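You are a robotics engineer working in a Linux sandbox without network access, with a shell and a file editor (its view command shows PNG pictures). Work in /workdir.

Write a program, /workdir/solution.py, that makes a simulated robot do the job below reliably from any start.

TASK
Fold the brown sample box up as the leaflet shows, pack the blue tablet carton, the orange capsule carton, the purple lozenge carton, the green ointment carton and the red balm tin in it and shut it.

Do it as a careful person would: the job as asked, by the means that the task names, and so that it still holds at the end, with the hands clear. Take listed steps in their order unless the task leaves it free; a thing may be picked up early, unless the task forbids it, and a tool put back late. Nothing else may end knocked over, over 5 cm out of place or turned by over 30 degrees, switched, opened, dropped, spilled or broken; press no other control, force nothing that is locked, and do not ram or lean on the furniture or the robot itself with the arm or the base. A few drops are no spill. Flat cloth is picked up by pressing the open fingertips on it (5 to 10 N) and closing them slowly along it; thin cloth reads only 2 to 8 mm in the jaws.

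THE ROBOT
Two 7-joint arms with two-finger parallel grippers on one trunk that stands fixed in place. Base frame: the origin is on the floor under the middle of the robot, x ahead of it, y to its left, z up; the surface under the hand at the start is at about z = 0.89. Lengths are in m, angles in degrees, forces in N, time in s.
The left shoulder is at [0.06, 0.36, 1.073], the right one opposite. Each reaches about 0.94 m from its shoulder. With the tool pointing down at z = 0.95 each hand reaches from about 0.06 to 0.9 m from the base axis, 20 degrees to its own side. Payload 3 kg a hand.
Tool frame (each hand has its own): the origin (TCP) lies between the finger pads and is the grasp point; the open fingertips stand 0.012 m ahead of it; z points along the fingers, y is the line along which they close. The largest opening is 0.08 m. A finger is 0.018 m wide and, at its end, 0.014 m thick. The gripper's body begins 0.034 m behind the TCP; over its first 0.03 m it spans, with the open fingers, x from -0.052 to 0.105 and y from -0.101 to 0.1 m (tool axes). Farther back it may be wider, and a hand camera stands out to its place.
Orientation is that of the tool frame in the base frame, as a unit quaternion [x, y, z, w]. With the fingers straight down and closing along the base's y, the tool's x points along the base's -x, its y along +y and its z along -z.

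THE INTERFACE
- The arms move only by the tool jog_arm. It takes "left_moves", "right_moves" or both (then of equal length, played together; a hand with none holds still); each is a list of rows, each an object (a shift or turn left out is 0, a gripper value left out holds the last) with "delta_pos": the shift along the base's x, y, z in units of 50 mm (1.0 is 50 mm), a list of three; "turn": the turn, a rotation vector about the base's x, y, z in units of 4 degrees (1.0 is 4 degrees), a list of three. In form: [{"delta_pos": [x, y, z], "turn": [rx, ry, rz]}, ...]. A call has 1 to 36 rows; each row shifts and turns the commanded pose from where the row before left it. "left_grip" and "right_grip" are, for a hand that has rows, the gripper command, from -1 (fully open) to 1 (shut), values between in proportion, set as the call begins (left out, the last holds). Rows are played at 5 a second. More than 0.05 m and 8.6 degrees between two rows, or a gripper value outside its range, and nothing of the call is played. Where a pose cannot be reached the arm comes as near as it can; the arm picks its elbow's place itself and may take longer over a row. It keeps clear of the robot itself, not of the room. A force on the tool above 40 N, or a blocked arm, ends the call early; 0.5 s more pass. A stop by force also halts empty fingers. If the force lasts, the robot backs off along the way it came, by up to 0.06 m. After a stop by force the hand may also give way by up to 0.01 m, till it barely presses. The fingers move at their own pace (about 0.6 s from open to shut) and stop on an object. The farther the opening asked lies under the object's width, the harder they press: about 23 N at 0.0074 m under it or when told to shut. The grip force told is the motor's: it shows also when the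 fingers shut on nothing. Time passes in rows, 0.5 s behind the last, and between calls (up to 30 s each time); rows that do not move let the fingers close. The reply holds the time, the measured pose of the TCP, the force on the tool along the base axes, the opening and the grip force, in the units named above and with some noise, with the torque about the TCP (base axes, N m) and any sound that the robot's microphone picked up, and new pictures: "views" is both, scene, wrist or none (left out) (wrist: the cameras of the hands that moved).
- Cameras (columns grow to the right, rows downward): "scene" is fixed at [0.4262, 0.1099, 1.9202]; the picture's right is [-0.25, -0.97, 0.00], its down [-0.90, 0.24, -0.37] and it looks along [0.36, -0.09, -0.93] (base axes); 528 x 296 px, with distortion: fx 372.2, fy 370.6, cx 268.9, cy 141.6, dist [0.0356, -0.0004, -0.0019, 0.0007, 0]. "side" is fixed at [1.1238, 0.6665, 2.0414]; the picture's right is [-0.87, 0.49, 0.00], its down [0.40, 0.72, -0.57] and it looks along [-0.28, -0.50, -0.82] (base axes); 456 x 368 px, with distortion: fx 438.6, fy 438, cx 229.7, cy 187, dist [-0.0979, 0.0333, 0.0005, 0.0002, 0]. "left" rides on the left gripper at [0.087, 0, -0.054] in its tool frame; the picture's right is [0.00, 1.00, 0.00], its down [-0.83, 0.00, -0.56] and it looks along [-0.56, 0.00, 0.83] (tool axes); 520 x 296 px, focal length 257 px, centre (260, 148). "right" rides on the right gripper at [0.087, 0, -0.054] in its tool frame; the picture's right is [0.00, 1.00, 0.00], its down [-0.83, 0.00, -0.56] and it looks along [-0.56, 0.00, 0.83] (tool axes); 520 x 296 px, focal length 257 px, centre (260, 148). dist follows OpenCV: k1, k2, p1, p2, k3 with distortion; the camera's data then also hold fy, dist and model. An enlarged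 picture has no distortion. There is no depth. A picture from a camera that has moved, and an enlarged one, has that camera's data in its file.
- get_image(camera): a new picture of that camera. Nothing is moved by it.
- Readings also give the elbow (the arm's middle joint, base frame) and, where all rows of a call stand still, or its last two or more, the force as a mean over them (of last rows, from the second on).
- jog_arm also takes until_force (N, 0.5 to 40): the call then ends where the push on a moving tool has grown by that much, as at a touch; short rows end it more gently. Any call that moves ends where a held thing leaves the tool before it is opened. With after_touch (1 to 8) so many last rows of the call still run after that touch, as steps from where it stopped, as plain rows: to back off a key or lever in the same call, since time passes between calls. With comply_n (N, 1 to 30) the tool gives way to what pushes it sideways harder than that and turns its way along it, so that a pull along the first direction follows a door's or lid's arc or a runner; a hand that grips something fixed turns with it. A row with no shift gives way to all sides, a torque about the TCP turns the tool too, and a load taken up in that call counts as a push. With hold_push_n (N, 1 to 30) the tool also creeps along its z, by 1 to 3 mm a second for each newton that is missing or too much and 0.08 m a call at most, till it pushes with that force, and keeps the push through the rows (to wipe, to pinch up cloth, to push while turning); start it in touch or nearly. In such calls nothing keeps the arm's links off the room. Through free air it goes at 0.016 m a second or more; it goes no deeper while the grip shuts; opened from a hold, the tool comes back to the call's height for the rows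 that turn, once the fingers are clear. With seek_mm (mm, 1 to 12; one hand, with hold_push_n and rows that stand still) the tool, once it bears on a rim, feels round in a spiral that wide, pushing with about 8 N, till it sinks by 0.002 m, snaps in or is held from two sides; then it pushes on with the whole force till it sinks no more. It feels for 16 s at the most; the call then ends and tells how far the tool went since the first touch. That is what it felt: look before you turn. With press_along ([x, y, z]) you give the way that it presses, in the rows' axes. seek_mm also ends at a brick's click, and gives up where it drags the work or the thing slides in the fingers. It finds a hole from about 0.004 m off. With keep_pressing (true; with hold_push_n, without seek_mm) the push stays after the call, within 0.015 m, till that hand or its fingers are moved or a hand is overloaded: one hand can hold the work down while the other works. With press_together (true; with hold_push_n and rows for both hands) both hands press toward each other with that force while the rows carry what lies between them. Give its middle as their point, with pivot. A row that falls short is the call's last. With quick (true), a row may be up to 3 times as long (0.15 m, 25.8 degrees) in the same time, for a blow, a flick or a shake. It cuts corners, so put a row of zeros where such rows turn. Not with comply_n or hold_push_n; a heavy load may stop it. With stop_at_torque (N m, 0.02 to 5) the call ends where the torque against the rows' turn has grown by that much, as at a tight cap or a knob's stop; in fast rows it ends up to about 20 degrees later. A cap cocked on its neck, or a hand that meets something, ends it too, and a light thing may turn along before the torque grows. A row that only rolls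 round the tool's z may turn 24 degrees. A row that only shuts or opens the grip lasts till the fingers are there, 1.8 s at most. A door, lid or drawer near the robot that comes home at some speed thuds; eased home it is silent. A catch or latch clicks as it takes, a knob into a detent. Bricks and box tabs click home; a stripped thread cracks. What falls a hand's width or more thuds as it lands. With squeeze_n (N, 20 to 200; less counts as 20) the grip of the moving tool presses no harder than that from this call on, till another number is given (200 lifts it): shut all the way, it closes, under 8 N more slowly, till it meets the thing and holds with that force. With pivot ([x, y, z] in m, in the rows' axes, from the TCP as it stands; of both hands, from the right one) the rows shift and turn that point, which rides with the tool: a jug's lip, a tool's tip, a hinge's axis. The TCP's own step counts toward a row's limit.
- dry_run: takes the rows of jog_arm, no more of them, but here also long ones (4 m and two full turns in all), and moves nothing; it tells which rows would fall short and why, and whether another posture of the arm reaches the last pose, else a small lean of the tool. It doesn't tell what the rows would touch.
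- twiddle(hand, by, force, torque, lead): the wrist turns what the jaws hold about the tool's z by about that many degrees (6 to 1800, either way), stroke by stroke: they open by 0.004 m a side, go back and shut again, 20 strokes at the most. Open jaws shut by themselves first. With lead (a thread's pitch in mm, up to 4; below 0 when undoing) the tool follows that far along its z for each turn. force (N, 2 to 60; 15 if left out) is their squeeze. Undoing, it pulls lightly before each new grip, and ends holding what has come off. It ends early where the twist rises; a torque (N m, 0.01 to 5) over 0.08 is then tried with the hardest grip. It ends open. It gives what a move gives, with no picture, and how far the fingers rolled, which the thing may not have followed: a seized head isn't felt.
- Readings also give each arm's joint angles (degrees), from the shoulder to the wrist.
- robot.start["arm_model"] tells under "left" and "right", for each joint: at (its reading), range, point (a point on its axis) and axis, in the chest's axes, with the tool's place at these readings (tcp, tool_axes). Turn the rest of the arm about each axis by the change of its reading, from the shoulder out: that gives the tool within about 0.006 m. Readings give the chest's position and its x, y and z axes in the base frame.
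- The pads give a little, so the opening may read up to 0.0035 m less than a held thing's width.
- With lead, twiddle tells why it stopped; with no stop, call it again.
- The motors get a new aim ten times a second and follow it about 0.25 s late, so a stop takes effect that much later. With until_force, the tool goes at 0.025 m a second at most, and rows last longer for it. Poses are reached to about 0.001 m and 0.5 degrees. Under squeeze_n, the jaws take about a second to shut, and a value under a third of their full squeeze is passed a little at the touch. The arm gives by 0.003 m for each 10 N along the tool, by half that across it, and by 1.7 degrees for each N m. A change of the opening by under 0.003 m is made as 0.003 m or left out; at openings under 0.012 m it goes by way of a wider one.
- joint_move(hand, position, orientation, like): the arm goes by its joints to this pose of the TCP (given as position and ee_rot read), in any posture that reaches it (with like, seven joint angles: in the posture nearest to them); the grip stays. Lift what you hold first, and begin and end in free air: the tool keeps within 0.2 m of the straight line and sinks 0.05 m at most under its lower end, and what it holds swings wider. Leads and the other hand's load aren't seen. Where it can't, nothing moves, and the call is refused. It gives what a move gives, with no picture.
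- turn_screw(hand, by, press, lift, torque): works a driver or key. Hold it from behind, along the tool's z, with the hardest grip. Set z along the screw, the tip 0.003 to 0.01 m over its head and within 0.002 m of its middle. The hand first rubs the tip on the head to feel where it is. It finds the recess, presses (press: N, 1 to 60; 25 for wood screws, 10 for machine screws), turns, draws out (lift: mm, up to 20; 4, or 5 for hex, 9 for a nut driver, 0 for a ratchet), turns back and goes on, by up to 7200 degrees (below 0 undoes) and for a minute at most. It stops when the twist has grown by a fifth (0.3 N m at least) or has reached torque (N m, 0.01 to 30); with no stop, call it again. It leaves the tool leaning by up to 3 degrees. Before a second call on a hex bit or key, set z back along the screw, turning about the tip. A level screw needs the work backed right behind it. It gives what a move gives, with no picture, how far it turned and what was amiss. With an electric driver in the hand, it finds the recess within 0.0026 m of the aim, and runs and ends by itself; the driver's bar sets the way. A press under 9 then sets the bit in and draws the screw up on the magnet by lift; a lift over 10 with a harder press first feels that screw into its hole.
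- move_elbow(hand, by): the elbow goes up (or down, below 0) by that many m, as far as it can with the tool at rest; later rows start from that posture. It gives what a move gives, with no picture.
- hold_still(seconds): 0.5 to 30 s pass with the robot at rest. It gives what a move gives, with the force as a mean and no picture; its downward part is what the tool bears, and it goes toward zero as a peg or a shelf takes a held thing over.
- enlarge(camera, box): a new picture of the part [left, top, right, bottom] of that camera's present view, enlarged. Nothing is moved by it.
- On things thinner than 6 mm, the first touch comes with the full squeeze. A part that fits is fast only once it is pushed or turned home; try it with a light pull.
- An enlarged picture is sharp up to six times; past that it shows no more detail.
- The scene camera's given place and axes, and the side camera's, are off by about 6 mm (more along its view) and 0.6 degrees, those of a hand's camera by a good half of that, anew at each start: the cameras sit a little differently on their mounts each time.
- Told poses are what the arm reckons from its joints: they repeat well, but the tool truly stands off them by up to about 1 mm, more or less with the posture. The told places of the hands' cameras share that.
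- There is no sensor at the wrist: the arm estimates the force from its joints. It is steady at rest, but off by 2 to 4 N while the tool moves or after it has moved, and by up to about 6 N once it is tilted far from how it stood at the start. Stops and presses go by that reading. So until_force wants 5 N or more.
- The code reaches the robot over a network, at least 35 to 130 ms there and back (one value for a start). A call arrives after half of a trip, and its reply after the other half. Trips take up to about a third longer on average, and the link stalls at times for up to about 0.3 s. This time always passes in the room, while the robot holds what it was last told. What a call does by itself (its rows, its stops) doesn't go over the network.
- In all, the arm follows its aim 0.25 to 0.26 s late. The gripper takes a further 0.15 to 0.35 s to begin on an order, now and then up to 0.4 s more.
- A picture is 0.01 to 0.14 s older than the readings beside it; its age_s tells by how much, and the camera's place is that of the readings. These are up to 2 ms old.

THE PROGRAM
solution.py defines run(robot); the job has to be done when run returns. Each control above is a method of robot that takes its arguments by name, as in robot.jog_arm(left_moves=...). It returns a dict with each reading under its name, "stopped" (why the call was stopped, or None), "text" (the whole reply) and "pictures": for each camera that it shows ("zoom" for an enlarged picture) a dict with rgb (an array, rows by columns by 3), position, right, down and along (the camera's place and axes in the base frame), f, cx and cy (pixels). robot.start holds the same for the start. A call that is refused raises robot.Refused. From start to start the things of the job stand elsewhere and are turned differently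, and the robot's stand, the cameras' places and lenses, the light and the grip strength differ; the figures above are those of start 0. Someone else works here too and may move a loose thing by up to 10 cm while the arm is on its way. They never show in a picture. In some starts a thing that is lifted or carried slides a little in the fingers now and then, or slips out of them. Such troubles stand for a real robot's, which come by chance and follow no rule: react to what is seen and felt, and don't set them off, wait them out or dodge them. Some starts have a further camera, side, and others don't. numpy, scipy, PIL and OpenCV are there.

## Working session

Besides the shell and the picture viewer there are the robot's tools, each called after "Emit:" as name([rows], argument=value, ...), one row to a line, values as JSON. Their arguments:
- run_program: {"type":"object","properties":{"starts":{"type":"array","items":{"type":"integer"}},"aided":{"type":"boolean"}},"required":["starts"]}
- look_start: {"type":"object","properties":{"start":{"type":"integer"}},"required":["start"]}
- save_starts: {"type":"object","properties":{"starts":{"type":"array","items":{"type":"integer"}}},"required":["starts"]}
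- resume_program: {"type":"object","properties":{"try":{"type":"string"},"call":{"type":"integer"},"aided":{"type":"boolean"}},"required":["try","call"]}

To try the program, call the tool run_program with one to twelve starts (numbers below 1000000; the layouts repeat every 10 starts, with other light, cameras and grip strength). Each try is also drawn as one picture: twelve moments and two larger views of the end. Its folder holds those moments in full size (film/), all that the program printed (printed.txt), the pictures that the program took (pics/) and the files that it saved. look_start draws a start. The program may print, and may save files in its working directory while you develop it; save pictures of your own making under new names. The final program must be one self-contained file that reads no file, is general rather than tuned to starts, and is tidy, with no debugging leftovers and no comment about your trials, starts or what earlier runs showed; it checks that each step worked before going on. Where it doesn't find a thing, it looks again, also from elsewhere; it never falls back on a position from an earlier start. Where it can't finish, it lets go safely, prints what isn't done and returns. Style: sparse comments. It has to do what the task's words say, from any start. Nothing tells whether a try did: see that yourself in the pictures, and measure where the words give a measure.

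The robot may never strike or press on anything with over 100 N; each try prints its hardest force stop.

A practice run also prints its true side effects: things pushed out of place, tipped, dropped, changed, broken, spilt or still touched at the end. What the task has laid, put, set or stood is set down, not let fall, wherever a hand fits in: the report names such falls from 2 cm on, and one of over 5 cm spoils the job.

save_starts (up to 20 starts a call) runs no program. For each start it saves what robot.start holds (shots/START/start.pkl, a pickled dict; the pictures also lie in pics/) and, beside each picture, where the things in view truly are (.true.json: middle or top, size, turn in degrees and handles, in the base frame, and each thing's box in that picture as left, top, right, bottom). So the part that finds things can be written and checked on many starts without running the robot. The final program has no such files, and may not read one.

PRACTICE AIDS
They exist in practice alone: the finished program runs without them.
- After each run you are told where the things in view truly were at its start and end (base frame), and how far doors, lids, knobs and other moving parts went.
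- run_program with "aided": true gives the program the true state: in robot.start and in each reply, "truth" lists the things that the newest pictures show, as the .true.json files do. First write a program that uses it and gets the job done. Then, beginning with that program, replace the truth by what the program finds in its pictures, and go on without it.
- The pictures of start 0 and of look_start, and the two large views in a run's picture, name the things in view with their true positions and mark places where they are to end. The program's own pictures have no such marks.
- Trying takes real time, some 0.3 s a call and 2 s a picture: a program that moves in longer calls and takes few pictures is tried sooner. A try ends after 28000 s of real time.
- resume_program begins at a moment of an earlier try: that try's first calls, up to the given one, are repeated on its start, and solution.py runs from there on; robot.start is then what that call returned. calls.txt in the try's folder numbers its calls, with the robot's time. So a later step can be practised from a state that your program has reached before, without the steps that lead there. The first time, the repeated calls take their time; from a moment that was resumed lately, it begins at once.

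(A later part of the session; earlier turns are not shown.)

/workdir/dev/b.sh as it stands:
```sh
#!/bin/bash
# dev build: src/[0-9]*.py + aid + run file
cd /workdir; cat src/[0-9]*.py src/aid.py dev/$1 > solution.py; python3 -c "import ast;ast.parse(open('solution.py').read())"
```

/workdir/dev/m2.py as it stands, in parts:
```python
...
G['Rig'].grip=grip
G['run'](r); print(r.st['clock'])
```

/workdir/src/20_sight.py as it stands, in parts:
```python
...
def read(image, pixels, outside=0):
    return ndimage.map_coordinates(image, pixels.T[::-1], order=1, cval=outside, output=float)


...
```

```bash
cd /workdir; python3 - <<'E'
s=open('dev/m2.py').read()
s=s.replace("G['run'](r)","G['Rig'].force=lambda s,h:np.array([0,0,15.*(sys._getframe(1).f_code.co_name=='tuck_lid_in')])\nG['run'](r)")
open('dev/m2.py','w').write(s)
E
python3 dev/m2.py | tail -8; echo "" > dev/r0.py; dev/b.sh r0.py; cp -r src dev/src_058
```

```text
look 795 {'front': 90, 'top': 90, 'inner': 90, 'back': 40, 'lid': 9, 'flap': 55, 'near side': 84, 'near wing': 90, 'near front ear': 85, 'near back ear': 85, 'far side': 84, 'far wing': 90, 'far front ear': 85, 'far back ear': 85}
look 848 {'front': 90, 'top': 90, 'inner': 90, 'back': 40, 'lid': 9, 'flap': 55, 'near side': 84, 'near wing': 90, 'near front ear': 85, 'near back ear': 85, 'far side': 84, 'far wing': 90, 'far front ear': 85, 'far back ear': 85}
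look 909 {'front': 90, 'top': 90, 'inner': 90, 'back': 40, 'lid': 9, 'flap': 55, 'near side': 84, 'near wing': 90, 'near front ear': 85, 'near back ear': 85, 'far side': 84, 'far wing': 90, 'far front ear': 85, 'far back ear': 85}
look 977 {'front': 90, 'top': 90, 'inner': 90, 'back': 40, 'lid': 9, 'flap': 55, 'near side': 84, 'near wing': 90, 'near front ear': 85, 'near back ear': 85, 'far side': 84, 'far wing': 90, 'far front ear': 85, 'far back ear': 85}
look 1035 {'front': 90, 'top': 90, 'inner': 90, 'back': 40, 'lid': 9, 'flap': 55, 'near side': 84, 'near wing': 90, 'near front ear': 85, 'near back ear': 85, 'far side': 84, 'far wing': 90, 'far front ear': 85, 'far back ear': 85}
look 1100 {'front': 90, 'top': 90, 'inner': 90, 'back': 88, 'lid': 92, 'flap': 88, 'near side': 84, 'near wing': 90, 'near front ear': 85, 'near back ear': 85, 'far side': 84, 'far wing': 90, 'far front ear': 85, 'far back ear': 85}
The box is folded, packed and shut.
1100.0000000000005
```

Emit:
run_program(starts=[80,81,82,83,84,85,86,87,88,89], aided=false)

```text
start 80: the program ran to its end; ended at 1441 s after 627 calls; force stops 0; side effects: none; picture: runs/058_start80/film.png
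truly, at the start (base frame, m): brown sample box middle [0.694, -0.035, 0.891], turned 12.0 degrees; blue tablet carton middle [0.653, -0.338, 0.903], turned -91.0 degrees; brown sample box inside top [0.693, -0.034, 0.893], turned 12.0 degrees; orange capsule carton middle [0.728, -0.34, 0.903], turned -91.0 degrees; purple lozenge carton middle [0.944, 0.301, 0.903], turned -166.0 degrees; green ointment carton middle [0.965, 0.219, 0.904], turned -166.0 degrees; red balm tin middle [0.803, -0.342, 0.903], turned -91.0 degrees; brown sample box lid middle [0.654, 0.151, 0.891], turned to -0.0 degrees (shut 90.0, open 0.0); brown sample box lid flap middle [0.635, 0.237, 0.891], turned to 0.0 degrees (shut 90.0, open 0.0); brown sample box right lid wing middle [0.76, 0.176, 0.891], turned to 0.0 degrees (shut 90.0, open 0.0); brown sample box back wall middle [0.673, 0.06, 0.891], turned to -0.0 degrees (shut 90.0, open 0.0); brown sample box left lid wing middle [0.546, 0.131, 0.891], turned to 0.0 degrees (shut 90.0, open 0.0); brown sample box right back ear middle [0.79, 0.085, 0.891], turned to 0.0 degrees (shut 90.0, open 0.0); brown sample box left back ear middle [0.556, 0.034, 0.891], turned to 0.0 degrees (shut 90.0, open 0.0); brown sample box right side middle [0.811, -0.01, 0.891], turned to 0.0 degrees (shut 90.0, open 0.0); brown sample box left front ear middle [0.597, -0.158, 0.891], turned to -0.0 degrees (shut 90.0, open 0.0)
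truly, at the end (base frame, m): brown sample box middle [0.619, 0.037, 0.891], turned 0.0 degrees; blue tablet carton middle [0.557, 0.066, 0.902], turned -90.0 degrees; brown sample box inside top [0.619, 0.038, 0.893], turned 0.0 degrees; orange capsule carton middle [0.6, 0.068, 0.902], turned -92.0 degrees; purple lozenge carton middle [0.665, 0.084, 0.902], turned -179.0 degrees; green ointment carton middle [0.591, -0.003, 0.903], turned 180.0 degrees; red balm tin middle [0.666, 0.03, 0.902], turned -92.0 degrees; brown sample box wall top middle [0.62, -0.035, 0.939], turned to 87.9 degrees (shut 90.0, open 0.0); brown sample box front wall middle [0.62, -0.038, 0.915], turned to 89.4 degrees (shut 90.0, open 0.0); brown sample box lid flap middle [0.62, -0.026, 0.919], turned to 86.9 degrees (shut 90.0, open 0.0); brown sample box inner wall middle [0.62, -0.031, 0.916], turned to 91.2 degrees (shut 90.0, open 0.0); brown sample box right front ear middle [0.687, -0.034, 0.915], turned to 89.6 degrees (shut 90.0, open 0.0); brown sample box left front ear middle [0.552, -0.035, 0.915], turned to 89.6 degrees (shut 90.0, open 0.0); brown sample box lid middle [0.619, 0.044, 0.939], turned to 92.6 degrees (shut 90.0, open 0.0); brown sample box right lid wing middle [0.711, 0.041, 0.921], turned to 91.3 degrees (shut 90.0, open 0.0); brown sample box left lid wing middle [0.528, 0.041, 0.921], turned to 91.5 degrees (shut 90.0, open 0.0)
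truly, parts that move: brown sample box lid turns from 90 (shut) to 0 (open) degrees: -0 at the start, -0.2 to 92.6 on the way, 92.6 at the end; brown sample box lid flap turns from 90 (shut) to 0 (open) degrees: 0 at the start, 0 to 122.1 on the way, 86.9 at the end; brown sample box right lid wing turns from 90 (shut) to 0 (open) degrees: 0 at the start, 0 to 154.2 on the way, 91.3 at the end; brown sample box back wall turns from 90 (shut) to 0 (open) degrees: -0 at the start, -1.7 to 90.5 on the way, 87.3 at the end; brown sample box left lid wing turns from 90 (shut) to 0 (open) degrees: 0 at the start, 0 to 154.7 on the way, 91.5 at the end; brown sample box right back ear turns from 90 (shut) to 0 (open) degrees: 0 at the start, -7.1 to 144 on the way, 89.4 at the end; brown sample box left back ear turns from 90 (shut) to 0 (open) degrees: 0 at the start, -6.2 to 142.1 on the way, 89.4 at the end; brown sample box right side turns from 90 (shut) to 0 (open) degrees: 0 at the start, 0 to 139.4 on the way, 89.1 at the end
Trying again: stopped in row 8 (left hand): the held thing left the tool; the commanded pose is now the measured one
Trying again: stopped in row 7 (left hand): the held thing left the tool; the commanded pose is now the measured one
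The box is folded, packed and shut.

start 81: the program ran to its end; ended at 1161 s after 538 calls; force stops 0; side effects: none; picture: runs/058_start81/film.png
truly, at the start (base frame, m): brown sample box middle [0.668, 0.012, 0.891], turned 13.0 degrees; blue tablet carton middle [0.707, -0.325, 0.903], turned -88.0 degrees; brown sample box inside top [0.668, 0.013, 0.893], turned 13.0 degrees; orange capsule carton middle [0.782, -0.322, 0.903], turned -88.0 degrees; purple lozenge carton middle [0.915, 0.279, 0.903], turned -165.0 degrees; green ointment carton middle [0.937, 0.197, 0.904], turned -165.0 degrees; red balm tin middle [0.857, -0.319, 0.903], turned -88.0 degrees; brown sample box left lid wing middle [0.518, 0.175, 0.891], turned to 0.0 degrees (shut 90.0, open 0.0); brown sample box left back ear middle [0.53, 0.079, 0.891], turned to 0.0 degrees (shut 90.0, open 0.0); brown sample box lid middle [0.626, 0.197, 0.891], turned to -0.0 degrees (shut 90.0, open 0.0); brown sample box back wall middle [0.646, 0.107, 0.891], turned to -0.0 degrees (shut 90.0, open 0.0); brown sample box lid flap middle [0.606, 0.283, 0.891], turned to 0.0 degrees (shut 90.0, open 0.0); brown sample box left front ear middle [0.574, -0.113, 0.891], turned to -0.0 degrees (shut 90.0, open 0.0); brown sample box left side middle [0.551, -0.015, 0.891], turned to 0.0 degrees (shut 90.0, open 0.0); brown sample box right lid wing middle [0.732, 0.225, 0.891], turned to 0.0 degrees (shut 90.0, open 0.0); brown sample box inner wall middle [0.702, -0.136, 0.891], turned to -0.0 degrees (shut 90.0, open 0.0)
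truly, at the end (base frame, m): brown sample box middle [0.625, 0.037, 0.891], turned 0.0 degrees; blue tablet carton middle [0.561, 0.07, 0.902], turned -90.0 degrees; brown sample box inside top [0.625, 0.039, 0.893], turned 0.0 degrees; orange capsule carton middle [0.606, 0.069, 0.902], turned -91.0 degrees; purple lozenge carton middle [0.671, 0.086, 0.902], turned -180.0 degrees; green ointment carton middle [0.595, 0.002, 0.903], turned -180.0 degrees; red balm tin middle [0.671, 0.032, 0.902], turned -88.0 degrees; brown sample box wall top middle [0.625, -0.034, 0.939], turned to 87.7 degrees (shut 90.0, open 0.0); brown sample box front wall middle [0.625, -0.037, 0.915], turned to 89.4 degrees (shut 90.0, open 0.0); brown sample box inner wall middle [0.625, -0.03, 0.916], turned to 91.4 degrees (shut 90.0, open 0.0); brown sample box lid flap middle [0.625, -0.026, 0.918], turned to 86.9 degrees (shut 90.0, open 0.0); brown sample box left front ear middle [0.558, -0.034, 0.915], turned to 89.6 degrees (shut 90.0, open 0.0); brown sample box right front ear middle [0.693, -0.034, 0.915], turned to 89.6 degrees (shut 90.0, open 0.0); brown sample box lid middle [0.625, 0.044, 0.938], turned to 92.8 degrees (shut 90.0, open 0.0); brown sample box left lid wing middle [0.533, 0.041, 0.92], turned to 90.5 degrees (shut 90.0, open 0.0); brown sample box right lid wing middle [0.717, 0.041, 0.92], turned to 91.1 degrees (shut 90.0, open 0.0)
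truly, parts that move: brown sample box left lid wing turns from 90 (shut) to 0 (open) degrees: 0 at the start, 0 to 153.2 on the way, 90.5 at the end; brown sample box left back ear turns from 90 (shut) to 0 (open) degrees: 0 at the start, -7.9 to 143.9 on the way, 89.4 at the end; brown sample box lid turns from 90 (shut) to 0 (open) degrees: -0 at the start, -0.2 to 92.8 on the way, 92.8 at the end; brown sample box back wall turns from 90 (shut) to 0 (open) degrees: -0 at the start, -0.4 to 90.5 on the way, 87.6 at the end; brown sample box lid flap turns from 90 (shut) to 0 (open) degrees: 0 at the start, 0 to 119.1 on the way, 86.9 at the end; brown sample box left front ear turns from 90 (shut) to 0 (open) degrees: -0 at the start, -7.6 to 144 on the way, 89.6 at the end; brown sample box left side turns from 90 (shut) to 0 (open) degrees: 0 at the start, 0 to 139.8 on the way, 89.6 at the end; brown sample box right lid wing turns from 90 (shut) to 0 (open) degrees: 0 at the start, 0 to 154.3 on the way, 91.1 at the end
The box is folded, packed and shut.

start 82: the program ran to its end; ended at 1218 s after 557 calls; force stops 0; side effects: none; picture: runs/058_start82/film.png
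truly, at the start (base frame, m): brown sample box middle [0.689, -0.02, 0.891], turned 12.0 degrees; blue tablet carton middle [0.602, -0.33, 0.903], turned -80.0 degrees; brown sample box inside top [0.689, -0.019, 0.893], turned 12.0 degrees; orange capsule carton middle [0.676, -0.317, 0.903], turned -80.0 degrees; purple lozenge carton middle [0.91, 0.277, 0.903], turned -166.0 degrees; green ointment carton middle [0.931, 0.194, 0.904], turned -166.0 degrees; red balm tin middle [0.75, -0.305, 0.903], turned -80.0 degrees; brown sample box lid flap middle [0.633, 0.252, 0.891], turned to 0.0 degrees (shut 90.0, open 0.0); brown sample box lid middle [0.651, 0.166, 0.891], turned to -0.0 degrees (shut 90.0, open 0.0); brown sample box right lid wing middle [0.758, 0.191, 0.891], turned to 0.0 degrees (shut 90.0, open 0.0); brown sample box left lid wing middle [0.543, 0.147, 0.891], turned to 0.0 degrees (shut 90.0, open 0.0); brown sample box back wall middle [0.67, 0.076, 0.891], turned to -0.0 degrees (shut 90.0, open 0.0); brown sample box right back ear middle [0.787, 0.099, 0.891], turned to 0.0 degrees (shut 90.0, open 0.0); brown sample box left back ear middle [0.552, 0.051, 0.891], turned to 0.0 degrees (shut 90.0, open 0.0); steel sample tray middle [0.676, -0.317, 0.896], turned -80.0 degrees; brown sample box left front ear middle [0.592, -0.142, 0.891], turned to -0.0 degrees (shut 90.0, open 0.0)
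truly, at the end (base frame, m): brown sample box middle [0.619, 0.039, 0.891], turned 0.0 degrees; blue tablet carton middle [0.556, 0.071, 0.902], turned -89.0 degrees; brown sample box inside top [0.619, 0.04, 0.893], turned 0.0 degrees; orange capsule carton middle [0.6, 0.071, 0.902], turned -91.0 degrees; purple lozenge carton middle [0.665, 0.086, 0.902], turned -180.0 degrees; green ointment carton middle [0.59, 0.006, 0.903], turned -180.0 degrees; red balm tin middle [0.665, 0.033, 0.902], turned -81.0 degrees; brown sample box wall top middle [0.619, -0.032, 0.939], turned to 87.1 degrees (shut 90.0, open 0.0); brown sample box front wall middle [0.619, -0.036, 0.915], turned to 89.4 degrees (shut 90.0, open 0.0); brown sample box lid flap middle [0.619, -0.024, 0.919], turned to 87.0 degrees (shut 90.0, open 0.0); brown sample box inner wall middle [0.619, -0.028, 0.916], turned to 92.1 degrees (shut 90.0, open 0.0); brown sample box right front ear middle [0.687, -0.032, 0.915], turned to 89.6 degrees (shut 90.0, open 0.0); brown sample box left front ear middle [0.552, -0.032, 0.915], turned to 89.6 degrees (shut 90.0, open 0.0); brown sample box lid middle [0.619, 0.046, 0.938], turned to 92.6 degrees (shut 90.0, open 0.0); steel sample tray middle [0.675, -0.317, 0.896], turned -80.0 degrees; brown sample box right lid wing middle [0.711, 0.043, 0.92], turned to 89.5 degrees (shut 90.0, open 0.0)
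truly, parts that move: brown sample box lid flap turns from 90 (shut) to 0 (open) degrees: 0 at the start, 0 to 126.6 on the way, 87 at the end; brown sample box lid turns from 90 (shut) to 0 (open) degrees: -0 at the start, -0.2 to 92.6 on the way, 92.6 at the end; brown sample box right lid wing turns from 90 (shut) to 0 (open) degrees: 0 at the start, 0 to 151.3 on the way, 89.5 at the end; brown sample box left lid wing turns from 90 (shut) to 0 (open) degrees: 0 at the start, 0 to 154.6 on the way, 91.3 at the end; brown sample box back wall turns from 90 (shut) to 0 (open) degrees: -0 at the start, -0.6 to 90.5 on the way, 87.6 at the end; brown sample box right back ear turns from 90 (shut) to 0 (open) degrees: 0 at the start, -6.4 to 143.8 on the way, 89.4 at the end; brown sample box left back ear turns from 90 (shut) to 0 (open) degrees: 0 at the start, -9.6 to 143.9 on the way, 89.4 at the end; brown sample box left front ear turns from 90 (shut) to 0 (open) degrees: -0 at the start, -9.3 to 143.6 on the way, 89.6 at the end
The box is folded, packed and shut.

start 83: the program ran to its end; ended at 1407 s after 625 calls; force stops 3, the hardest at 44 N; side effects: none; picture: runs/058_start83/film.png
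truly, at the start (base frame, m): brown sample box middle [0.645, -0.008, 0.891], turned -19.0 degrees; blue tablet carton middle [0.614, -0.298, 0.903], turned -106.0 degrees; brown sample box inside top [0.646, -0.006, 0.893], turned -19.0 degrees; orange capsule carton middle [0.686, -0.318, 0.903], turned -106.0 degrees; purple lozenge carton middle [0.925, 0.254, 0.903], turned -158.0 degrees; green ointment carton middle [0.957, 0.175, 0.904], turned -158.0 degrees; red balm tin middle [0.758, -0.338, 0.903], turned -106.0 degrees; brown sample box left lid wing middle [0.603, 0.211, 0.891], turned to 0.0 degrees (shut 90.0, open 0.0); brown sample box left back ear middle [0.563, 0.123, 0.891], turned to 0.0 degrees (shut 90.0, open 0.0); steel sample tray middle [0.686, -0.318, 0.896], turned -106.0 degrees; brown sample box left side middle [0.531, 0.031, 0.891], turned to 0.0 degrees (shut 90.0, open 0.0); brown sample box lid middle [0.706, 0.172, 0.891], turned to -0.0 degrees (shut 90.0, open 0.0); brown sample box back wall middle [0.677, 0.085, 0.891], turned to -0.0 degrees (shut 90.0, open 0.0); brown sample box inner wall middle [0.597, -0.151, 0.891], turned to -0.0 degrees (shut 90.0, open 0.0); brown sample box lid flap middle [0.735, 0.256, 0.891], turned to 0.0 degrees (shut 90.0, open 0.0); brown sample box wall top middle [0.605, -0.126, 0.891], turned to -0.0 degrees (shut 90.0, open 0.0)
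truly, at the end (base frame, m): brown sample box middle [0.624, -0.004, 0.891], turned 0.0 degrees; blue tablet carton middle [0.555, 0.011, 0.902], turned -98.0 degrees; brown sample box inside top [0.624, -0.002, 0.893], turned 0.0 degrees; orange capsule carton middle [0.606, 0.033, 0.902], turned -90.0 degrees; purple lozenge carton middle [0.672, 0.018, 0.902], turned 175.0 degrees; green ointment carton middle [0.595, -0.039, 0.903], turned -175.0 degrees; red balm tin middle [0.669, -0.025, 0.902], turned -106.0 degrees; brown sample box lid flap middle [0.624, 0.181, 1.044], turned to 52.8 degrees (shut 90.0, open 0.0); brown sample box wall top middle [0.624, -0.075, 0.938], turned to 93.9 degrees (shut 90.0, open 0.0); brown sample box front wall middle [0.624, -0.078, 0.915], turned to 89.4 degrees (shut 90.0, open 0.0); brown sample box inner wall middle [0.624, -0.071, 0.915], turned to 85.3 degrees (shut 90.0, open 0.0); brown sample box left front ear middle [0.557, -0.075, 0.915], turned to 89.6 degrees (shut 90.0, open 0.0); brown sample box right front ear middle [0.691, -0.075, 0.914], turned to 89.6 degrees (shut 90.0, open 0.0); brown sample box lid middle [0.624, 0.151, 0.968], turned to 33.9 degrees (shut 90.0, open 0.0); brown sample box left side middle [0.528, -0.004, 0.915], turned to 89.7 degrees (shut 90.0, open 0.0); brown sample box right side middle [0.72, -0.004, 0.915], turned to 91.6 degrees (shut 90.0, open 0.0)
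truly, parts that move: brown sample box left lid wing turns from 90 (shut) to 0 (open) degrees: 0 at the start, 0 to 154.7 on the way, 90.9 at the end; brown sample box left back ear turns from 90 (shut) to 0 (open) degrees: 0 at the start, -9.3 to 143.5 on the way, 111.4 at the end; brown sample box left side turns from 90 (shut) to 0 (open) degrees: 0 at the start, 0 to 140.4 on the way, 89.7 at the end; brown sample box lid turns from 90 (shut) to 0 (open) degrees: -0 at the start, -0.2 to 68.5 on the way, 33.9 at the end; brown sample box back wall turns from 90 (shut) to 0 (open) degrees: -0 at the start, -0.5 to 88.7 on the way, 57.3 at the end; brown sample box inner wall turns from 90 (shut) to 0 (open) degrees: -0 at the start, -0 to 108.9 on the way, 85.3 at the end; brown sample box lid flap turns from 90 (shut) to 0 (open) degrees: 0 at the start, 0 to 91.2 on the way, 52.8 at the end; brown sample box wall top turns from 90 (shut) to 0 (open) degrees: -0 at the start, -0.3 to 97.7 on the way, 93.9 at the end
Trying again: the purple lozenge carton is not between the fingers
Trying again: the arm does not reach that far
Trying again: stopped in row 24 (left hand): the force on the tool passed its limit at 40 N (the readings are from after the stop); the commanded pose is now the measured one
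Trying again: stopped in row 32 (left hand): the force on the tool passed its limit at 43 N (the readings are from after the stop); the commanded pose is now the measured one
Trying again: stopped in row 1 (left hand): the force on the tool passed its limit at 44 N (the readings are from after the stop); the commanded pose is now the measured one
Trying again: the box slid away under the lid
Trying again: the box slid away under the lid
Stopped: it did not work in 4 tries. Not done: shutting the lid.

start 84: the program ran to its end; ended at 1285 s after 590 calls; force stops 1, the hardest at 40 N; side effects: none; picture: runs/058_start84/film.png
truly, at the start (base frame, m): brown sample box middle [0.714, -0.027, 0.891], turned 11.0 degrees; blue tablet carton middle [0.614, -0.345, 0.903], turned -86.0 degrees; brown sample box inside top [0.714, -0.025, 0.893], turned 11.0 degrees; orange capsule carton middle [0.689, -0.34, 0.903], turned -86.0 degrees; purple lozenge carton middle [0.937, 0.291, 0.903], turned -156.0 degrees; green ointment carton middle [0.971, 0.213, 0.904], turned -156.0 degrees; red balm tin middle [0.764, -0.335, 0.903], turned -86.0 degrees; brown sample box left lid wing middle [0.57, 0.143, 0.891], turned to 0.0 degrees (shut 90.0, open 0.0); brown sample box left back ear middle [0.578, 0.047, 0.891], turned to 0.0 degrees (shut 90.0, open 0.0); brown sample box lid middle [0.679, 0.16, 0.891], turned to -0.0 degrees (shut 90.0, open 0.0); brown sample box back wall middle [0.696, 0.07, 0.891], turned to -0.0 degrees (shut 90.0, open 0.0); brown sample box lid flap middle [0.662, 0.247, 0.891], turned to 0.0 degrees (shut 90.0, open 0.0); brown sample box left side middle [0.596, -0.049, 0.891], turned to 0.0 degrees (shut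 90.0, open 0.0); brown sample box left front ear middle [0.614, -0.147, 0.891], turned to -0.0 degrees (shut 90.0, open 0.0); steel sample tray middle [0.689, -0.34, 0.896], turned -86.0 degrees; brown sample box right lid wing middle [0.786, 0.184, 0.891], turned to 0.0 degrees (shut 90.0, open 0.0)
truly, at the end (base frame, m): brown sample box middle [0.62, 0.039, 0.891], turned -1.0 degrees; blue tablet carton middle [0.558, 0.071, 0.902], turned -90.0 degrees; brown sample box inside top [0.62, 0.041, 0.893], turned -1.0 degrees; orange capsule carton middle [0.6, 0.072, 0.902], turned -91.0 degrees; green ointment carton middle [0.592, 0.005, 0.903], turned 179.0 degrees; red balm tin middle [0.666, 0.033, 0.902], turned -88.0 degrees; brown sample box wall top middle [0.619, -0.032, 0.939], turned to 85.5 degrees (shut 90.0, open 0.0); brown sample box front wall middle [0.619, -0.035, 0.915], turned to 89.4 degrees (shut 90.0, open 0.0); brown sample box inner wall middle [0.619, -0.028, 0.916], turned to 93.6 degrees (shut 90.0, open 0.0); brown sample box lid flap middle [0.619, -0.024, 0.918], turned to 86.7 degrees (shut 90.0, open 0.0); brown sample box right front ear middle [0.687, -0.033, 0.915], turned to 89.6 degrees (shut 90.0, open 0.0); brown sample box left front ear middle [0.552, -0.031, 0.915], turned to 89.6 degrees (shut 90.0, open 0.0); brown sample box lid middle [0.62, 0.046, 0.938], turned to 93.0 degrees (shut 90.0, open 0.0); brown sample box left lid wing middle [0.528, 0.044, 0.92], turned to 90.6 degrees (shut 90.0, open 0.0); brown sample box right side middle [0.717, 0.038, 0.915], turned to 89.3 degrees (shut 90.0, open 0.0); brown sample box left side middle [0.523, 0.04, 0.915], turned to 89.4 degrees (shut 90.0, open 0.0)
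truly, parts that move: brown sample box left lid wing turns from 90 (shut) to 0 (open) degrees: 0 at the start, 0 to 153.7 on the way, 90.6 at the end; brown sample box left back ear turns from 90 (shut) to 0 (open) degrees: 0 at the start, -7.5 to 143.9 on the way, 89.4 at the end; brown sample box lid turns from 90 (shut) to 0 (open) degrees: -0 at the start, -0.2 to 93 on the way, 93 at the end; brown sample box back wall turns from 90 (shut) to 0 (open) degrees: -0 at the start, -0.7 to 90.5 on the way, 87.6 at the end; brown sample box lid flap turns from 90 (shut) to 0 (open) degrees: 0 at the start, 0 to 119.4 on the way, 86.7 at the end; brown sample box left side turns from 90 (shut) to 0 (open) degrees: 0 at the start, 0 to 139.6 on the way, 89.4 at the end; brown sample box left front ear turns from 90 (shut) to 0 (open) degrees: -0 at the start, -7.3 to 143.4 on the way, 89.6 at the end; brown sample box right lid wing turns from 90 (shut) to 0 (open) degrees: 0 at the start, 0 to 151.3 on the way, 89.3 at the end
Trying again: the arm does not reach that far
Trying again: stopped in row 1 (right hand): the force on the tool passed its limit at 40 N (the readings are from after the stop); the commanded pose is now the measured one
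The box is folded, packed and shut.

start 85: the program ran to its end; ended at 1261 s after 571 calls; force stops 1, the hardest at 40 N; side effects: none; picture: runs/058_start85/film.png
truly, at the start (base frame, m): brown sample box middle [0.671, -0.022, 0.891], turned 12.0 degrees; blue tablet carton middle [0.62, -0.293, 0.903], turned -108.0 degrees; brown sample box inside top [0.67, -0.02, 0.893], turned 12.0 degrees; orange capsule carton middle [0.691, -0.316, 0.903], turned -108.0 degrees; purple lozenge carton middle [0.917, 0.295, 0.903], turned -171.0 degrees; green ointment carton middle [0.929, 0.211, 0.904], turned -171.0 degrees; red balm tin middle [0.763, -0.339, 0.903], turned -108.0 degrees; brown sample box left lid wing middle [0.524, 0.146, 0.891], turned to 0.0 degrees (shut 90.0, open 0.0); brown sample box left front ear middle [0.573, -0.144, 0.891], turned to -0.0 degrees (shut 90.0, open 0.0); brown sample box left back ear middle [0.534, 0.049, 0.891], turned to 0.0 degrees (shut 90.0, open 0.0); brown sample box lid middle [0.633, 0.165, 0.891], turned to -0.0 degrees (shut 90.0, open 0.0); steel sample tray middle [0.691, -0.316, 0.896], turned -108.0 degrees; brown sample box lid flap middle [0.615, 0.251, 0.891], turned to 0.0 degrees (shut 90.0, open 0.0); brown sample box back wall middle [0.651, 0.074, 0.891], turned to -0.0 degrees (shut 90.0, open 0.0); brown sample box inner wall middle [0.701, -0.17, 0.891], turned to -0.0 degrees (shut 90.0, open 0.0); brown sample box wall top middle [0.696, -0.144, 0.891], turned to -0.0 degrees (shut 90.0, open 0.0)
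truly, at the end (base frame, m): brown sample box middle [0.621, 0.039, 0.891], turned -1.0 degrees; blue tablet carton middle [0.557, 0.072, 0.902], turned -91.0 degrees; brown sample box inside top [0.621, 0.041, 0.893], turned -1.0 degrees; orange capsule carton middle [0.602, 0.071, 0.902], turned -92.0 degrees; purple lozenge carton middle [0.666, 0.087, 0.902], turned 179.0 degrees; green ointment carton middle [0.591, 0.004, 0.903], turned 180.0 degrees; red balm tin middle [0.667, 0.033, 0.902], turned -107.0 degrees; brown sample box wall top middle [0.62, -0.032, 0.939], turned to 85.9 degrees (shut 90.0, open 0.0); brown sample box front wall middle [0.62, -0.035, 0.915], turned to 89.4 degrees (shut 90.0, open 0.0); brown sample box lid flap middle [0.62, -0.024, 0.92], turned to 87.3 degrees (shut 90.0, open 0.0); brown sample box inner wall middle [0.62, -0.028, 0.916], turned to 93.2 degrees (shut 90.0, open 0.0); brown sample box left front ear middle [0.553, -0.031, 0.915], turned to 89.6 degrees (shut 90.0, open 0.0); brown sample box right front ear middle [0.688, -0.033, 0.915], turned to 89.6 degrees (shut 90.0, open 0.0); brown sample box lid middle [0.621, 0.046, 0.939], turned to 92.3 degrees (shut 90.0, open 0.0); steel sample tray middle [0.691, -0.316, 0.896], turned -108.0 degrees; brown sample box left lid wing middle [0.529, 0.044, 0.921], turned to 91.5 degrees (shut 90.0, open 0.0)
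truly, parts that move: brown sample box left lid wing turns from 90 (shut) to 0 (open) degrees: 0 at the start, 0 to 155.1 on the way, 91.5 at the end; brown sample box left front ear turns from 90 (shut) to 0 (open) degrees: -0 at the start, -9.3 to 143.1 on the way, 89.6 at the end; brown sample box left back ear turns from 90 (shut) to 0 (open) degrees: 0 at the start, -9.6 to 143.9 on the way, 89.4 at the end; brown sample box lid turns from 90 (shut) to 0 (open) degrees: -0 at the start, -0.2 to 92.3 on the way, 92.3 at the end; brown sample box lid flap turns from 90 (shut) to 0 (open) degrees: 0 at the start, 0 to 120.9 on the way, 87.3 at the end; brown sample box back wall turns from 90 (shut) to 0 (open) degrees: -0 at the start, -0.5 to 90.5 on the way, 87.5 at the end; brown sample box inner wall turns from 90 (shut) to 0 (open) degrees: -0 at the start, -0 to 108.2 on the way, 93.2 at the end; brown sample box wall top turns from 90 (shut) to 0 (open) degrees: -0 at the start, -0.3 to 98.3 on the way, 85.9 at the end
Trying again: the green ointment carton is not between the fingers
Trying again: stopped in row 24 (left hand): the force on the tool passed its limit at 40 N (the readings are from after the stop); the commanded pose is now the measured one
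The box is folded, packed and shut.

start 86: the program ran to its end; ended at 1277 s after 592 calls; force stops 0; side effects: none; picture: runs/058_start86/film.png
truly, at the start (base frame, m): brown sample box middle [0.678, 0.004, 0.891], turned 18.0 degrees; blue tablet carton middle [0.608, -0.306, 0.903], turned -108.0 degrees; brown sample box inside top [0.678, 0.006, 0.893], turned 18.0 degrees; orange capsule carton middle [0.679, -0.329, 0.903], turned -108.0 degrees; purple lozenge carton middle [0.937, 0.244, 0.903], turned 171.0 degrees; green ointment carton middle [0.924, 0.16, 0.904], turned 171.0 degrees; red balm tin middle [0.75, -0.353, 0.903], turned -108.0 degrees; brown sample box left lid wing middle [0.516, 0.155, 0.891], turned to 0.0 degrees (shut 90.0, open 0.0); brown sample box lid middle [0.621, 0.185, 0.891], turned to -0.0 degrees (shut 90.0, open 0.0); brown sample box lid flap middle [0.595, 0.269, 0.891], turned to 0.0 degrees (shut 90.0, open 0.0); brown sample box left back ear middle [0.535, 0.061, 0.891], turned to 0.0 degrees (shut 90.0, open 0.0); brown sample box back wall middle [0.649, 0.097, 0.891], turned to -0.0 degrees (shut 90.0, open 0.0); brown sample box left front ear middle [0.594, -0.127, 0.891], turned to -0.0 degrees (shut 90.0, open 0.0); brown sample box right lid wing middle [0.725, 0.221, 0.891], turned to 0.0 degrees (shut 90.0, open 0.0); steel sample tray middle [0.679, -0.329, 0.896], turned -108.0 degrees; brown sample box left side middle [0.564, -0.032, 0.891], turned to 0.0 degrees (shut 90.0, open 0.0)
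truly, at the end (base frame, m): brown sample box middle [0.619, 0.04, 0.891], turned 0.0 degrees; blue tablet carton middle [0.556, 0.069, 0.902], turned -89.0 degrees; brown sample box inside top [0.619, 0.042, 0.893], turned 0.0 degrees; orange capsule carton middle [0.6, 0.07, 0.902], turned -92.0 degrees; purple lozenge carton middle [0.666, 0.087, 0.902], turned -179.0 degrees; green ointment carton middle [0.593, 0.004, 0.903], turned -180.0 degrees; red balm tin middle [0.665, 0.033, 0.902], turned -135.0 degrees; brown sample box wall top middle [0.62, -0.031, 0.939], turned to 86.7 degrees (shut 90.0, open 0.0); brown sample box front wall middle [0.62, -0.034, 0.915], turned to 89.4 degrees (shut 90.0, open 0.0); brown sample box inner wall middle [0.62, -0.027, 0.916], turned to 92.4 degrees (shut 90.0, open 0.0); brown sample box lid flap middle [0.62, -0.023, 0.918], turned to 87.1 degrees (shut 90.0, open 0.0); brown sample box left front ear middle [0.552, -0.031, 0.915], turned to 89.6 degrees (shut 90.0, open 0.0); brown sample box right front ear middle [0.687, -0.031, 0.915], turned to 89.6 degrees (shut 90.0, open 0.0); brown sample box lid middle [0.619, 0.047, 0.938], turned to 92.7 degrees (shut 90.0, open 0.0); steel sample tray middle [0.678, -0.329, 0.896], turned -108.0 degrees; brown sample box left lid wing middle [0.528, 0.043, 0.92], turned to 91.2 degrees (shut 90.0, open 0.0)
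truly, parts that move: brown sample box left lid wing turns from 90 (shut) to 0 (open) degrees: 0 at the start, 0 to 154.2 on the way, 91.2 at the end; brown sample box lid turns from 90 (shut) to 0 (open) degrees: -0 at the start, -0.1 to 92.7 on the way, 92.7 at the end; brown sample box lid flap turns from 90 (shut) to 0 (open) degrees: 0 at the start, 0 to 116.4 on the way, 87.1 at the end; brown sample box left back ear turns from 90 (shut) to 0 (open) degrees: 0 at the start, -10.9 to 142.8 on the way, 89.4 at the end; brown sample box back wall turns from 90 (shut) to 0 (open) degrees: -0 at the start, -1 to 90.5 on the way, 88 at the end; brown sample box left front ear turns from 90 (shut) to 0 (open) degrees: -0 at the start, -10.6 to 144.1 on the way, 89.6 at the end; brown sample box right lid wing turns from 90 (shut) to 0 (open) degrees: 0 at the start, 0 to 154.8 on the way, 92.2 at the end; brown sample box left side turns from 90 (shut) to 0 (open) degrees: 0 at the start, 0 to 141.2 on the way, 89.5 at the end
Trying again: stopped in row 8 (right hand): the held thing left the tool; the commanded pose is now the measured one
The box is folded, packed and shut.

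start 87: the program ran to its end; ended at 1390 s after 650 calls; force stops 4, the hardest at 40 N; side effects: none; picture: runs/058_start87/film.png
truly, at the start (base frame, m): brown sample box middle [0.67, -0.04, 0.891], turned -13.0 degrees; blue tablet carton middle [0.643, -0.347, 0.903], turned -79.0 degrees; brown sample box inside top [0.671, -0.038, 0.893], turned -13.0 degrees; orange capsule carton middle [0.716, -0.332, 0.903], turned -79.0 degrees; purple lozenge carton middle [0.979, 0.235, 0.903], turned 159.0 degrees; green ointment carton middle [0.948, 0.156, 0.904], turned 159.0 degrees; red balm tin middle [0.79, -0.318, 0.903], turned -79.0 degrees; brown sample box left front ear middle [0.531, -0.109, 0.891], turned to -0.0 degrees (shut 90.0, open 0.0); brown sample box inner wall middle [0.635, -0.187, 0.891], turned to -0.0 degrees (shut 90.0, open 0.0); brown sample box wall top middle [0.642, -0.161, 0.891], turned to -0.0 degrees (shut 90.0, open 0.0); brown sample box front wall middle [0.648, -0.135, 0.891], turned to -0.0 degrees (shut 90.0, open 0.0); steel sample tray middle [0.716, -0.332, 0.896], turned -79.0 degrees; brown sample box left side middle [0.553, -0.012, 0.891], turned to 0.0 degrees (shut 90.0, open 0.0); brown sample box right front ear middle [0.764, -0.165, 0.891], turned to -0.0 degrees (shut 90.0, open 0.0)
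truly, at the end (base frame, m): brown sample box middle [0.619, 0.038, 0.891], turned 0.0 degrees; blue tablet carton middle [0.555, 0.07, 0.902], turned -91.0 degrees; brown sample box inside top [0.619, 0.04, 0.893], turned 0.0 degrees; orange capsule carton middle [0.599, 0.07, 0.902], turned -92.0 degrees; purple lozenge carton middle [0.663, 0.086, 0.902], turned 180.0 degrees; green ointment carton middle [0.591, 0.002, 0.903], turned 180.0 degrees; red balm tin middle [0.664, 0.031, 0.902], turned -80.0 degrees; brown sample box wall top middle [0.619, -0.033, 0.939], turned to 87.1 degrees (shut 90.0, open 0.0); brown sample box front wall middle [0.619, -0.036, 0.915], turned to 89.4 degrees (shut 90.0, open 0.0); brown sample box lid flap middle [0.619, -0.025, 0.919], turned to 87.0 degrees (shut 90.0, open 0.0); brown sample box inner wall middle [0.619, -0.029, 0.916], turned to 92.0 degrees (shut 90.0, open 0.0); brown sample box right front ear middle [0.686, -0.033, 0.915], turned to 89.6 degrees (shut 90.0, open 0.0); brown sample box left front ear middle [0.551, -0.033, 0.915], turned to 89.6 degrees (shut 90.0, open 0.0); brown sample box lid middle [0.619, 0.045, 0.938], turned to 92.6 degrees (shut 90.0, open 0.0); brown sample box right lid wing middle [0.71, 0.042, 0.921], turned to 91.6 degrees (shut 90.0, open 0.0); brown sample box left lid wing middle [0.528, 0.042, 0.92], turned to 92.4 degrees (shut 90.0, open 0.0)
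truly, parts that move: brown sample box left front ear turns from 90 (shut) to 0 (open) degrees: -0 at the start, -7.9 to 144 on the way, 89.6 at the end; brown sample box inner wall turns from 90 (shut) to 0 (open) degrees: -0 at the start, -0 to 108.6 on the way, 92 at the end; brown sample box wall top turns from 90 (shut) to 0 (open) degrees: -0 at the start, -0.3 to 98.2 on the way, 87.1 at the end; brown sample box front wall turns from 90 (shut) to 0 (open) degrees: -0 at the start, -0.2 to 90.2 on the way, 89.4 at the end; brown sample box left side turns from 90 (shut) to 0 (open) degrees: 0 at the start, 0 to 139.9 on the way, 89.4 at the end; brown sample box right front ear turns from 90 (shut) to 0 (open) degrees: -0 at the start, -6.5 to 143.8 on the way, 89.6 at the end; brown sample box lid flap turns from 90 (shut) to 0 (open) degrees: 0 at the start, 0 to 118.3 on the way, 87 at the end; brown sample box left lid wing turns from 90 (shut) to 0 (open) degrees: 0 at the start, 0 to 155.8 on the way, 92.4 at the end
Trying again: stopped in row 1 (left hand): the force on the tool passed its limit at 40 N (the readings are from after the stop); the commanded pose is now the measured one
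Trying again: stopped in row 2 (right hand): the force on the tool passed its limit at 40 N (the readings are from after the stop); the commanded pose is now the measured one
Trying again: stopped in row 2 (right hand): the force on the tool passed its limit at 40 N (the readings are from after the stop); the commanded pose is now the measured one
Trying again: stopped in row 1 (left hand): the force on the tool passed its limit at 40 N (the readings are from after the stop); the commanded pose is now the measured one
Trying again: the orange capsule carton is not between the fingers
The box is folded, packed and shut.

start 88: the program ran to its end; ended at 1252 s after 555 calls; force stops 0; side effects: none; picture: runs/058_start88/film.png
truly, at the start (base frame, m): brown sample box middle [0.654, -0.016, 0.891], turned 1.0 degrees; blue tablet carton middle [0.626, -0.308, 0.903], turned -94.0 degrees; brown sample box inside top [0.654, -0.014, 0.893], turned 1.0 degrees; orange capsule carton middle [0.701, -0.312, 0.903], turned -94.0 degrees; purple lozenge carton middle [0.971, 0.203, 0.903], turned 171.0 degrees; green ointment carton middle [0.957, 0.119, 0.904], turned 171.0 degrees; red balm tin middle [0.776, -0.317, 0.903], turned -94.0 degrees; steel sample tray middle [0.701, -0.312, 0.896], turned -94.0 degrees; brown sample box inner wall middle [0.657, -0.167, 0.891], turned to -0.0 degrees (shut 90.0, open 0.0); brown sample box lid middle [0.649, 0.174, 0.891], turned to -0.0 degrees (shut 90.0, open 0.0); brown sample box lid flap middle [0.647, 0.262, 0.891], turned to 0.0 degrees (shut 90.0, open 0.0); brown sample box wall top middle [0.657, -0.14, 0.891], turned to -0.0 degrees (shut 90.0, open 0.0); brown sample box right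 lid wing middle [0.759, 0.18, 0.891], turned to 0.0 degrees (shut 90.0, open 0.0); brown sample box left front ear middle [0.536, -0.119, 0.891], turned to -0.0 degrees (shut 90.0, open 0.0); brown sample box front wall middle [0.656, -0.113, 0.891], turned to -0.0 degrees (shut 90.0, open 0.0); brown sample box back wall middle [0.651, 0.082, 0.891], turned to -0.0 degrees (shut 90.0, open 0.0)
truly, at the end (base frame, m): brown sample box middle [0.623, 0.032, 0.891], turned 0.0 degrees; blue tablet carton middle [0.558, 0.061, 0.902], turned -89.0 degrees; brown sample box inside top [0.623, 0.034, 0.893], turned 0.0 degrees; orange capsule carton middle [0.603, 0.062, 0.902], turned -89.0 degrees; purple lozenge carton middle [0.666, 0.078, 0.902], turned -180.0 degrees; green ointment carton middle [0.594, -0.001, 0.903], turned -179.0 degrees; red balm tin middle [0.67, 0.028, 0.902], turned -93.0 degrees; brown sample box wall top middle [0.623, -0.039, 0.939], turned to 86.2 degrees (shut 90.0, open 0.0); brown sample box front wall middle [0.623, -0.042, 0.915], turned to 89.4 degrees (shut 90.0, open 0.0); brown sample box lid flap middle [0.623, -0.031, 0.921], turned to 87.6 degrees (shut 90.0, open 0.0); brown sample box inner wall middle [0.623, -0.035, 0.916], turned to 92.9 degrees (shut 90.0, open 0.0); brown sample box left front ear middle [0.555, -0.039, 0.915], turned to 89.6 degrees (shut 90.0, open 0.0); brown sample box right front ear middle [0.691, -0.038, 0.915], turned to 89.6 degrees (shut 90.0, open 0.0); brown sample box lid middle [0.623, 0.039, 0.94], turned to 91.9 degrees (shut 90.0, open 0.0); steel sample tray middle [0.701, -0.312, 0.896], turned -94.0 degrees; brown sample box left lid wing middle [0.531, 0.036, 0.922], turned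 to 90.5 degrees (shut 90.0, open 0.0)
truly, parts that move: brown sample box inner wall turns from 90 (shut) to 0 (open) degrees: -0 at the start, -0 to 110 on the way, 92.9 at the end; brown sample box lid turns from 90 (shut) to 0 (open) degrees: -0 at the start, -0.2 to 92 on the way, 91.9 at the end; brown sample box lid flap turns from 90 (shut) to 0 (open) degrees: 0 at the start, 0 to 121.9 on the way, 87.6 at the end; brown sample box wall top turns from 90 (shut) to 0 (open) degrees: -0 at the start, -0.3 to 98.7 on the way, 86.2 at the end; brown sample box right lid wing turns from 90 (shut) to 0 (open) degrees: 0 at the start, 0 to 153.2 on the way, 91.3 at the end; brown sample box left front ear turns from 90 (shut) to 0 (open) degrees: -0 at the start, -5.8 to 144.6 on the way, 89.6 at the end; brown sample box front wall turns from 90 (shut) to 0 (open) degrees: -0 at the start, -0.2 to 90.7 on the way, 89.4 at the end; brown sample box back wall turns from 90 (shut) to 0 (open) degrees: -0 at the start, -1.6 to 90.5 on the way, 87.2 at the end
Trying again: the orange capsule carton is not between the fingers
The box is folded, packed and shut.

start 89: the program ran to its end; ended at 1250 s after 575 calls; force stops 1, the hardest at 40 N; side effects: none; picture: runs/058_start89/film.png
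truly, at the start (base frame, m): brown sample box middle [0.676, 0.005, 0.891], turned 7.0 degrees; blue tablet carton middle [0.674, -0.301, 0.903], turned -89.0 degrees; brown sample box inside top [0.676, 0.007, 0.893], turned 7.0 degrees; orange capsule carton middle [0.749, -0.3, 0.903], turned -89.0 degrees; purple lozenge carton middle [0.95, 0.219, 0.903], turned -179.0 degrees; green ointment carton middle [0.951, 0.134, 0.904], turned -179.0 degrees; red balm tin middle [0.824, -0.299, 0.903], turned -89.0 degrees; brown sample box left front ear middle [0.569, -0.108, 0.891], turned to -0.0 degrees (shut 90.0, open 0.0); brown sample box inner wall middle [0.694, -0.145, 0.891], turned to -0.0 degrees (shut 90.0, open 0.0); brown sample box left lid wing middle [0.544, 0.184, 0.891], turned to 0.0 degrees (shut 90.0, open 0.0); brown sample box wall top middle [0.691, -0.118, 0.891], turned to -0.0 degrees (shut 90.0, open 0.0); steel sample tray middle [0.749, -0.3, 0.896], turned -89.0 degrees; brown sample box front wall middle [0.688, -0.092, 0.891], turned to -0.0 degrees (shut 90.0, open 0.0); brown sample box left back ear middle [0.546, 0.087, 0.891], turned to 0.0 degrees (shut 90.0, open 0.0); brown sample box left side middle [0.557, -0.009, 0.891], turned to 0.0 degrees (shut 90.0, open 0.0); brown sample box lid middle [0.654, 0.194, 0.891], turned to -0.0 degrees (shut 90.0, open 0.0)
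truly, at the end (base frame, m): brown sample box middle [0.627, 0.034, 0.891], turned -1.0 degrees; blue tablet carton middle [0.564, 0.067, 0.902], turned -91.0 degrees; brown sample box inside top [0.627, 0.036, 0.893], turned -1.0 degrees; orange capsule carton middle [0.608, 0.067, 0.902], turned -93.0 degrees; purple lozenge carton middle [0.672, 0.082, 0.902], turned 180.0 degrees; green ointment carton middle [0.6, 0.001, 0.903], turned -180.0 degrees; red balm tin middle [0.672, 0.027, 0.902], turned -90.0 degrees; brown sample box wall top middle [0.626, -0.037, 0.939], turned to 86.4 degrees (shut 90.0, open 0.0); brown sample box front wall middle [0.626, -0.04, 0.915], turned to 89.4 degrees (shut 90.0, open 0.0); brown sample box lid flap middle [0.626, -0.029, 0.92], turned to 87.0 degrees (shut 90.0, open 0.0); brown sample box inner wall middle [0.626, -0.033, 0.916], turned to 92.7 degrees (shut 90.0, open 0.0); brown sample box left front ear middle [0.559, -0.036, 0.915], turned to 89.6 degrees (shut 90.0, open 0.0); brown sample box right front ear middle [0.694, -0.038, 0.915], turned to 89.6 degrees (shut 90.0, open 0.0); brown sample box lid middle [0.627, 0.041, 0.939], turned to 92.6 degrees (shut 90.0, open 0.0); steel sample tray middle [0.749, -0.3, 0.896], turned -89.0 degrees; brown sample box left lid wing middle [0.535, 0.039, 0.921], turned to 91.4 degrees (shut 90.0, open 0.0)
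truly, parts that move: brown sample box left front ear turns from 90 (shut) to 0 (open) degrees: -0 at the start, -6.3 to 143.4 on the way, 89.6 at the end; brown sample box inner wall turns from 90 (shut) to 0 (open) degrees: -0 at the start, -0 to 108.6 on the way, 92.7 at the end; brown sample box left lid wing turns from 90 (shut) to 0 (open) degrees: 0 at the start, 0 to 154.5 on the way, 91.4 at the end; brown sample box wall top turns from 90 (shut) to 0 (open) degrees: -0 at the start, -0.3 to 98.6 on the way, 86.4 at the end; brown sample box front wall turns from 90 (shut) to 0 (open) degrees: -0 at the start, -0.2 to 90.7 on the way, 89.4 at the end; brown sample box left back ear turns from 90 (shut) to 0 (open) degrees: 0 at the start, -6.4 to 143.3 on the way, 89.4 at the end; brown sample box left side turns from 90 (shut) to 0 (open) degrees: 0 at the start, 0 to 138.8 on the way, 89.4 at the end; brown sample box lid turns from 90 (shut) to 0 (open) degrees: -0 at the start, -0.2 to 92.6 on the way, 92.6 at the end
Trying again: stopped in row 1 (left hand): the force on the tool passed its limit at 40 N (the readings are from after the stop); the commanded pose is now the measured one
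Trying again: stopped in row 5 (right hand): the held thing left the tool; the commanded pose is now the measured one
The box is folded, packed and shut.
```

```bash
cd /workdir; grep -n "#####\|^LOOK" runs/058_start83/log.txt | sed 's/true at None//; s/ns=.*nbe/nbe/' | cut -c1-170
```

```text
8:LOOK [ 0.6458 -0.0072] -19.1  
26:##### Trying again: the purple lozenge carton is not between the fingers
35:LOOK [ 0.6455 -0.0071] -19.2  
66:LOOK [ 0.6454 -0.0072] -19.2  
83:##### Trying again: the arm does not reach that far
103:LOOK [ 0.6454 -0.007 ] -19.2  
121:LOOK [ 0.6455 -0.0072] -19.1  
152:LOOK [ 0.6448 -0.0069] -19.1  ns=85
165:LOOK [0.6209 0.0391] -0.1  ns=83
196:LOOK [0.6186 0.0386] 0.7  ns=83 fs=83
226:LOOK [0.6189 0.0386] 0.2  nbe=85 fs=83 fbe=85
256:LOOK [0.619  0.0389] 0.3  nbe=85 fs=83 ffe=85 fbe=85
293:LOOK [0.619  0.0394] 0.0  front=85 top=90 inner=90 nbe=85 fs=89 ffe=86 fbe=84
312:LOOK [ 0.625  -0.0794] -0.2  front=88 top=90 inner=90 nbe=86 fs=90 ffe=86 fbe=85
338:LOOK [ 0.6252 -0.0793] -0.0  front=87 top=90 inner=90 back=41 lid=11 nbe=87 fs=90 ffe=86 fbe=85
349:##### Trying again: stopped in row 24 (left hand): the force on the tool passed its limit at 40 N (the readings are from after the stop); the commanded pose is now th
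358:LOOK [ 0.6251 -0.0784] -0.2  front=88 top=90 inner=90 back=5 lid=7 nbe=88 fs=90 ffe=86 fbe=86
392:LOOK [ 0.6243 -0.0802] 0.0  front=88 top=90 inner=90 back=7 lid=6 flap=53 nbe=89 fs=90 ffe=86 fbe=87
423:LOOK [ 0.625  -0.0821] -0.0  front=86 top=90 inner=90 back=8 lid=7 flap=53 nbe=90 fs=90 ffe=87 fbe=87
454:LOOK [ 0.625  -0.0837] 0.6  front=87 top=90 inner=90 back=9 lid=6 flap=54 nbe=90 fs=90 fw=92 ffe=87 fbe=87
479:LOOK [0.6193 0.0418] -0.2  front=85 top=90 inner=90 back=35 lid=11 flap=54 nbe=91 fs=89 fw=92 ffe=87 fbe=88
514:LOOK [0.619  0.0418] -0.1  front=86 top=90 inner=90 back=35 lid=10 flap=54 nbe=91 fs=88 fw=92 ffe=87 fbe=88
559:LOOK [0.6192 0.0416] -0.1  front=86 top=90 inner=90 back=35 lid=10 flap=54 nbe=91 fs=89 fw=92 ffe=87 fbe=88
595:LOOK [0.6192 0.0414] -0.1  front=86 top=90 inner=90 back=35 lid=10 flap=54 nbe=91 fs=89 fw=92 ffe=87 fbe=88
635:LOOK [0.6199 0.0384] -0.4  front=86 top=90 inner=90 back=35 lid=9 flap=54 nbe=91 fs=89 fw=92 ffe=87 fbe=88
663:LOOK [0.6248 0.0397] -1.2  front=86 top=90 inner=90 back=35 lid=9 flap=54 nbe=91 fs=89 fw=92 ffe=87 fbe=88
680:##### Trying again: stopped in row 32 (left hand): the force on the tool passed its limit at 43 N (the readings are from after the stop); the commanded pose is now th
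689:LOOK [0.6269 0.026 ] -1.4  front=87 top=90 inner=90 back=23 lid=37 flap=113 nbe=91 fs=90 fw=92 ffe=85 fbe=88
702:##### Trying again: stopped in row 1 (left hand): the force on the tool passed its limit at 44 N (the readings are from after the stop); the commanded pose is now the
712:LOOK [ 0.624  -0.0187] -2.1  front=89 top=90 inner=90 back=22 lid=36 flap=47 nbe=91 fs=88 fw=89 ffe=85 fbe=89
725:LOOK [0.621  0.0424] -0.4  front=89 top=90 inner=90 back=17 lid=41 flap=46 nbe=91 fs=89 fw=90 ffe=86 fbe=89
738:##### Trying again: the box slid away under the lid
747:LOOK [ 0.6228 -0.0129] -0.5  front=91 top=90 inner=90 back=22 lid=37 flap=47 nbe=91 fs=88 fw=89 ffe=86 fbe=90
760:LOOK [0.621  0.0419] -0.1  front=91 top=90 inner=90 back=20 lid=39 flap=46 nbe=91 fs=89 fw=90 ffe=86 fbe=90
773:##### Trying again: the box slid away under the lid
782:LOOK [ 0.6241 -0.0026] -0.2  front=87 top=90 inner=90 back=22 lid=35 flap=83 nbe=92 fs=93 fw=92 ffe=87 fbe=90
785:##### Stopped: it did not work in 4 tries. Not done: shutting the lid.
```

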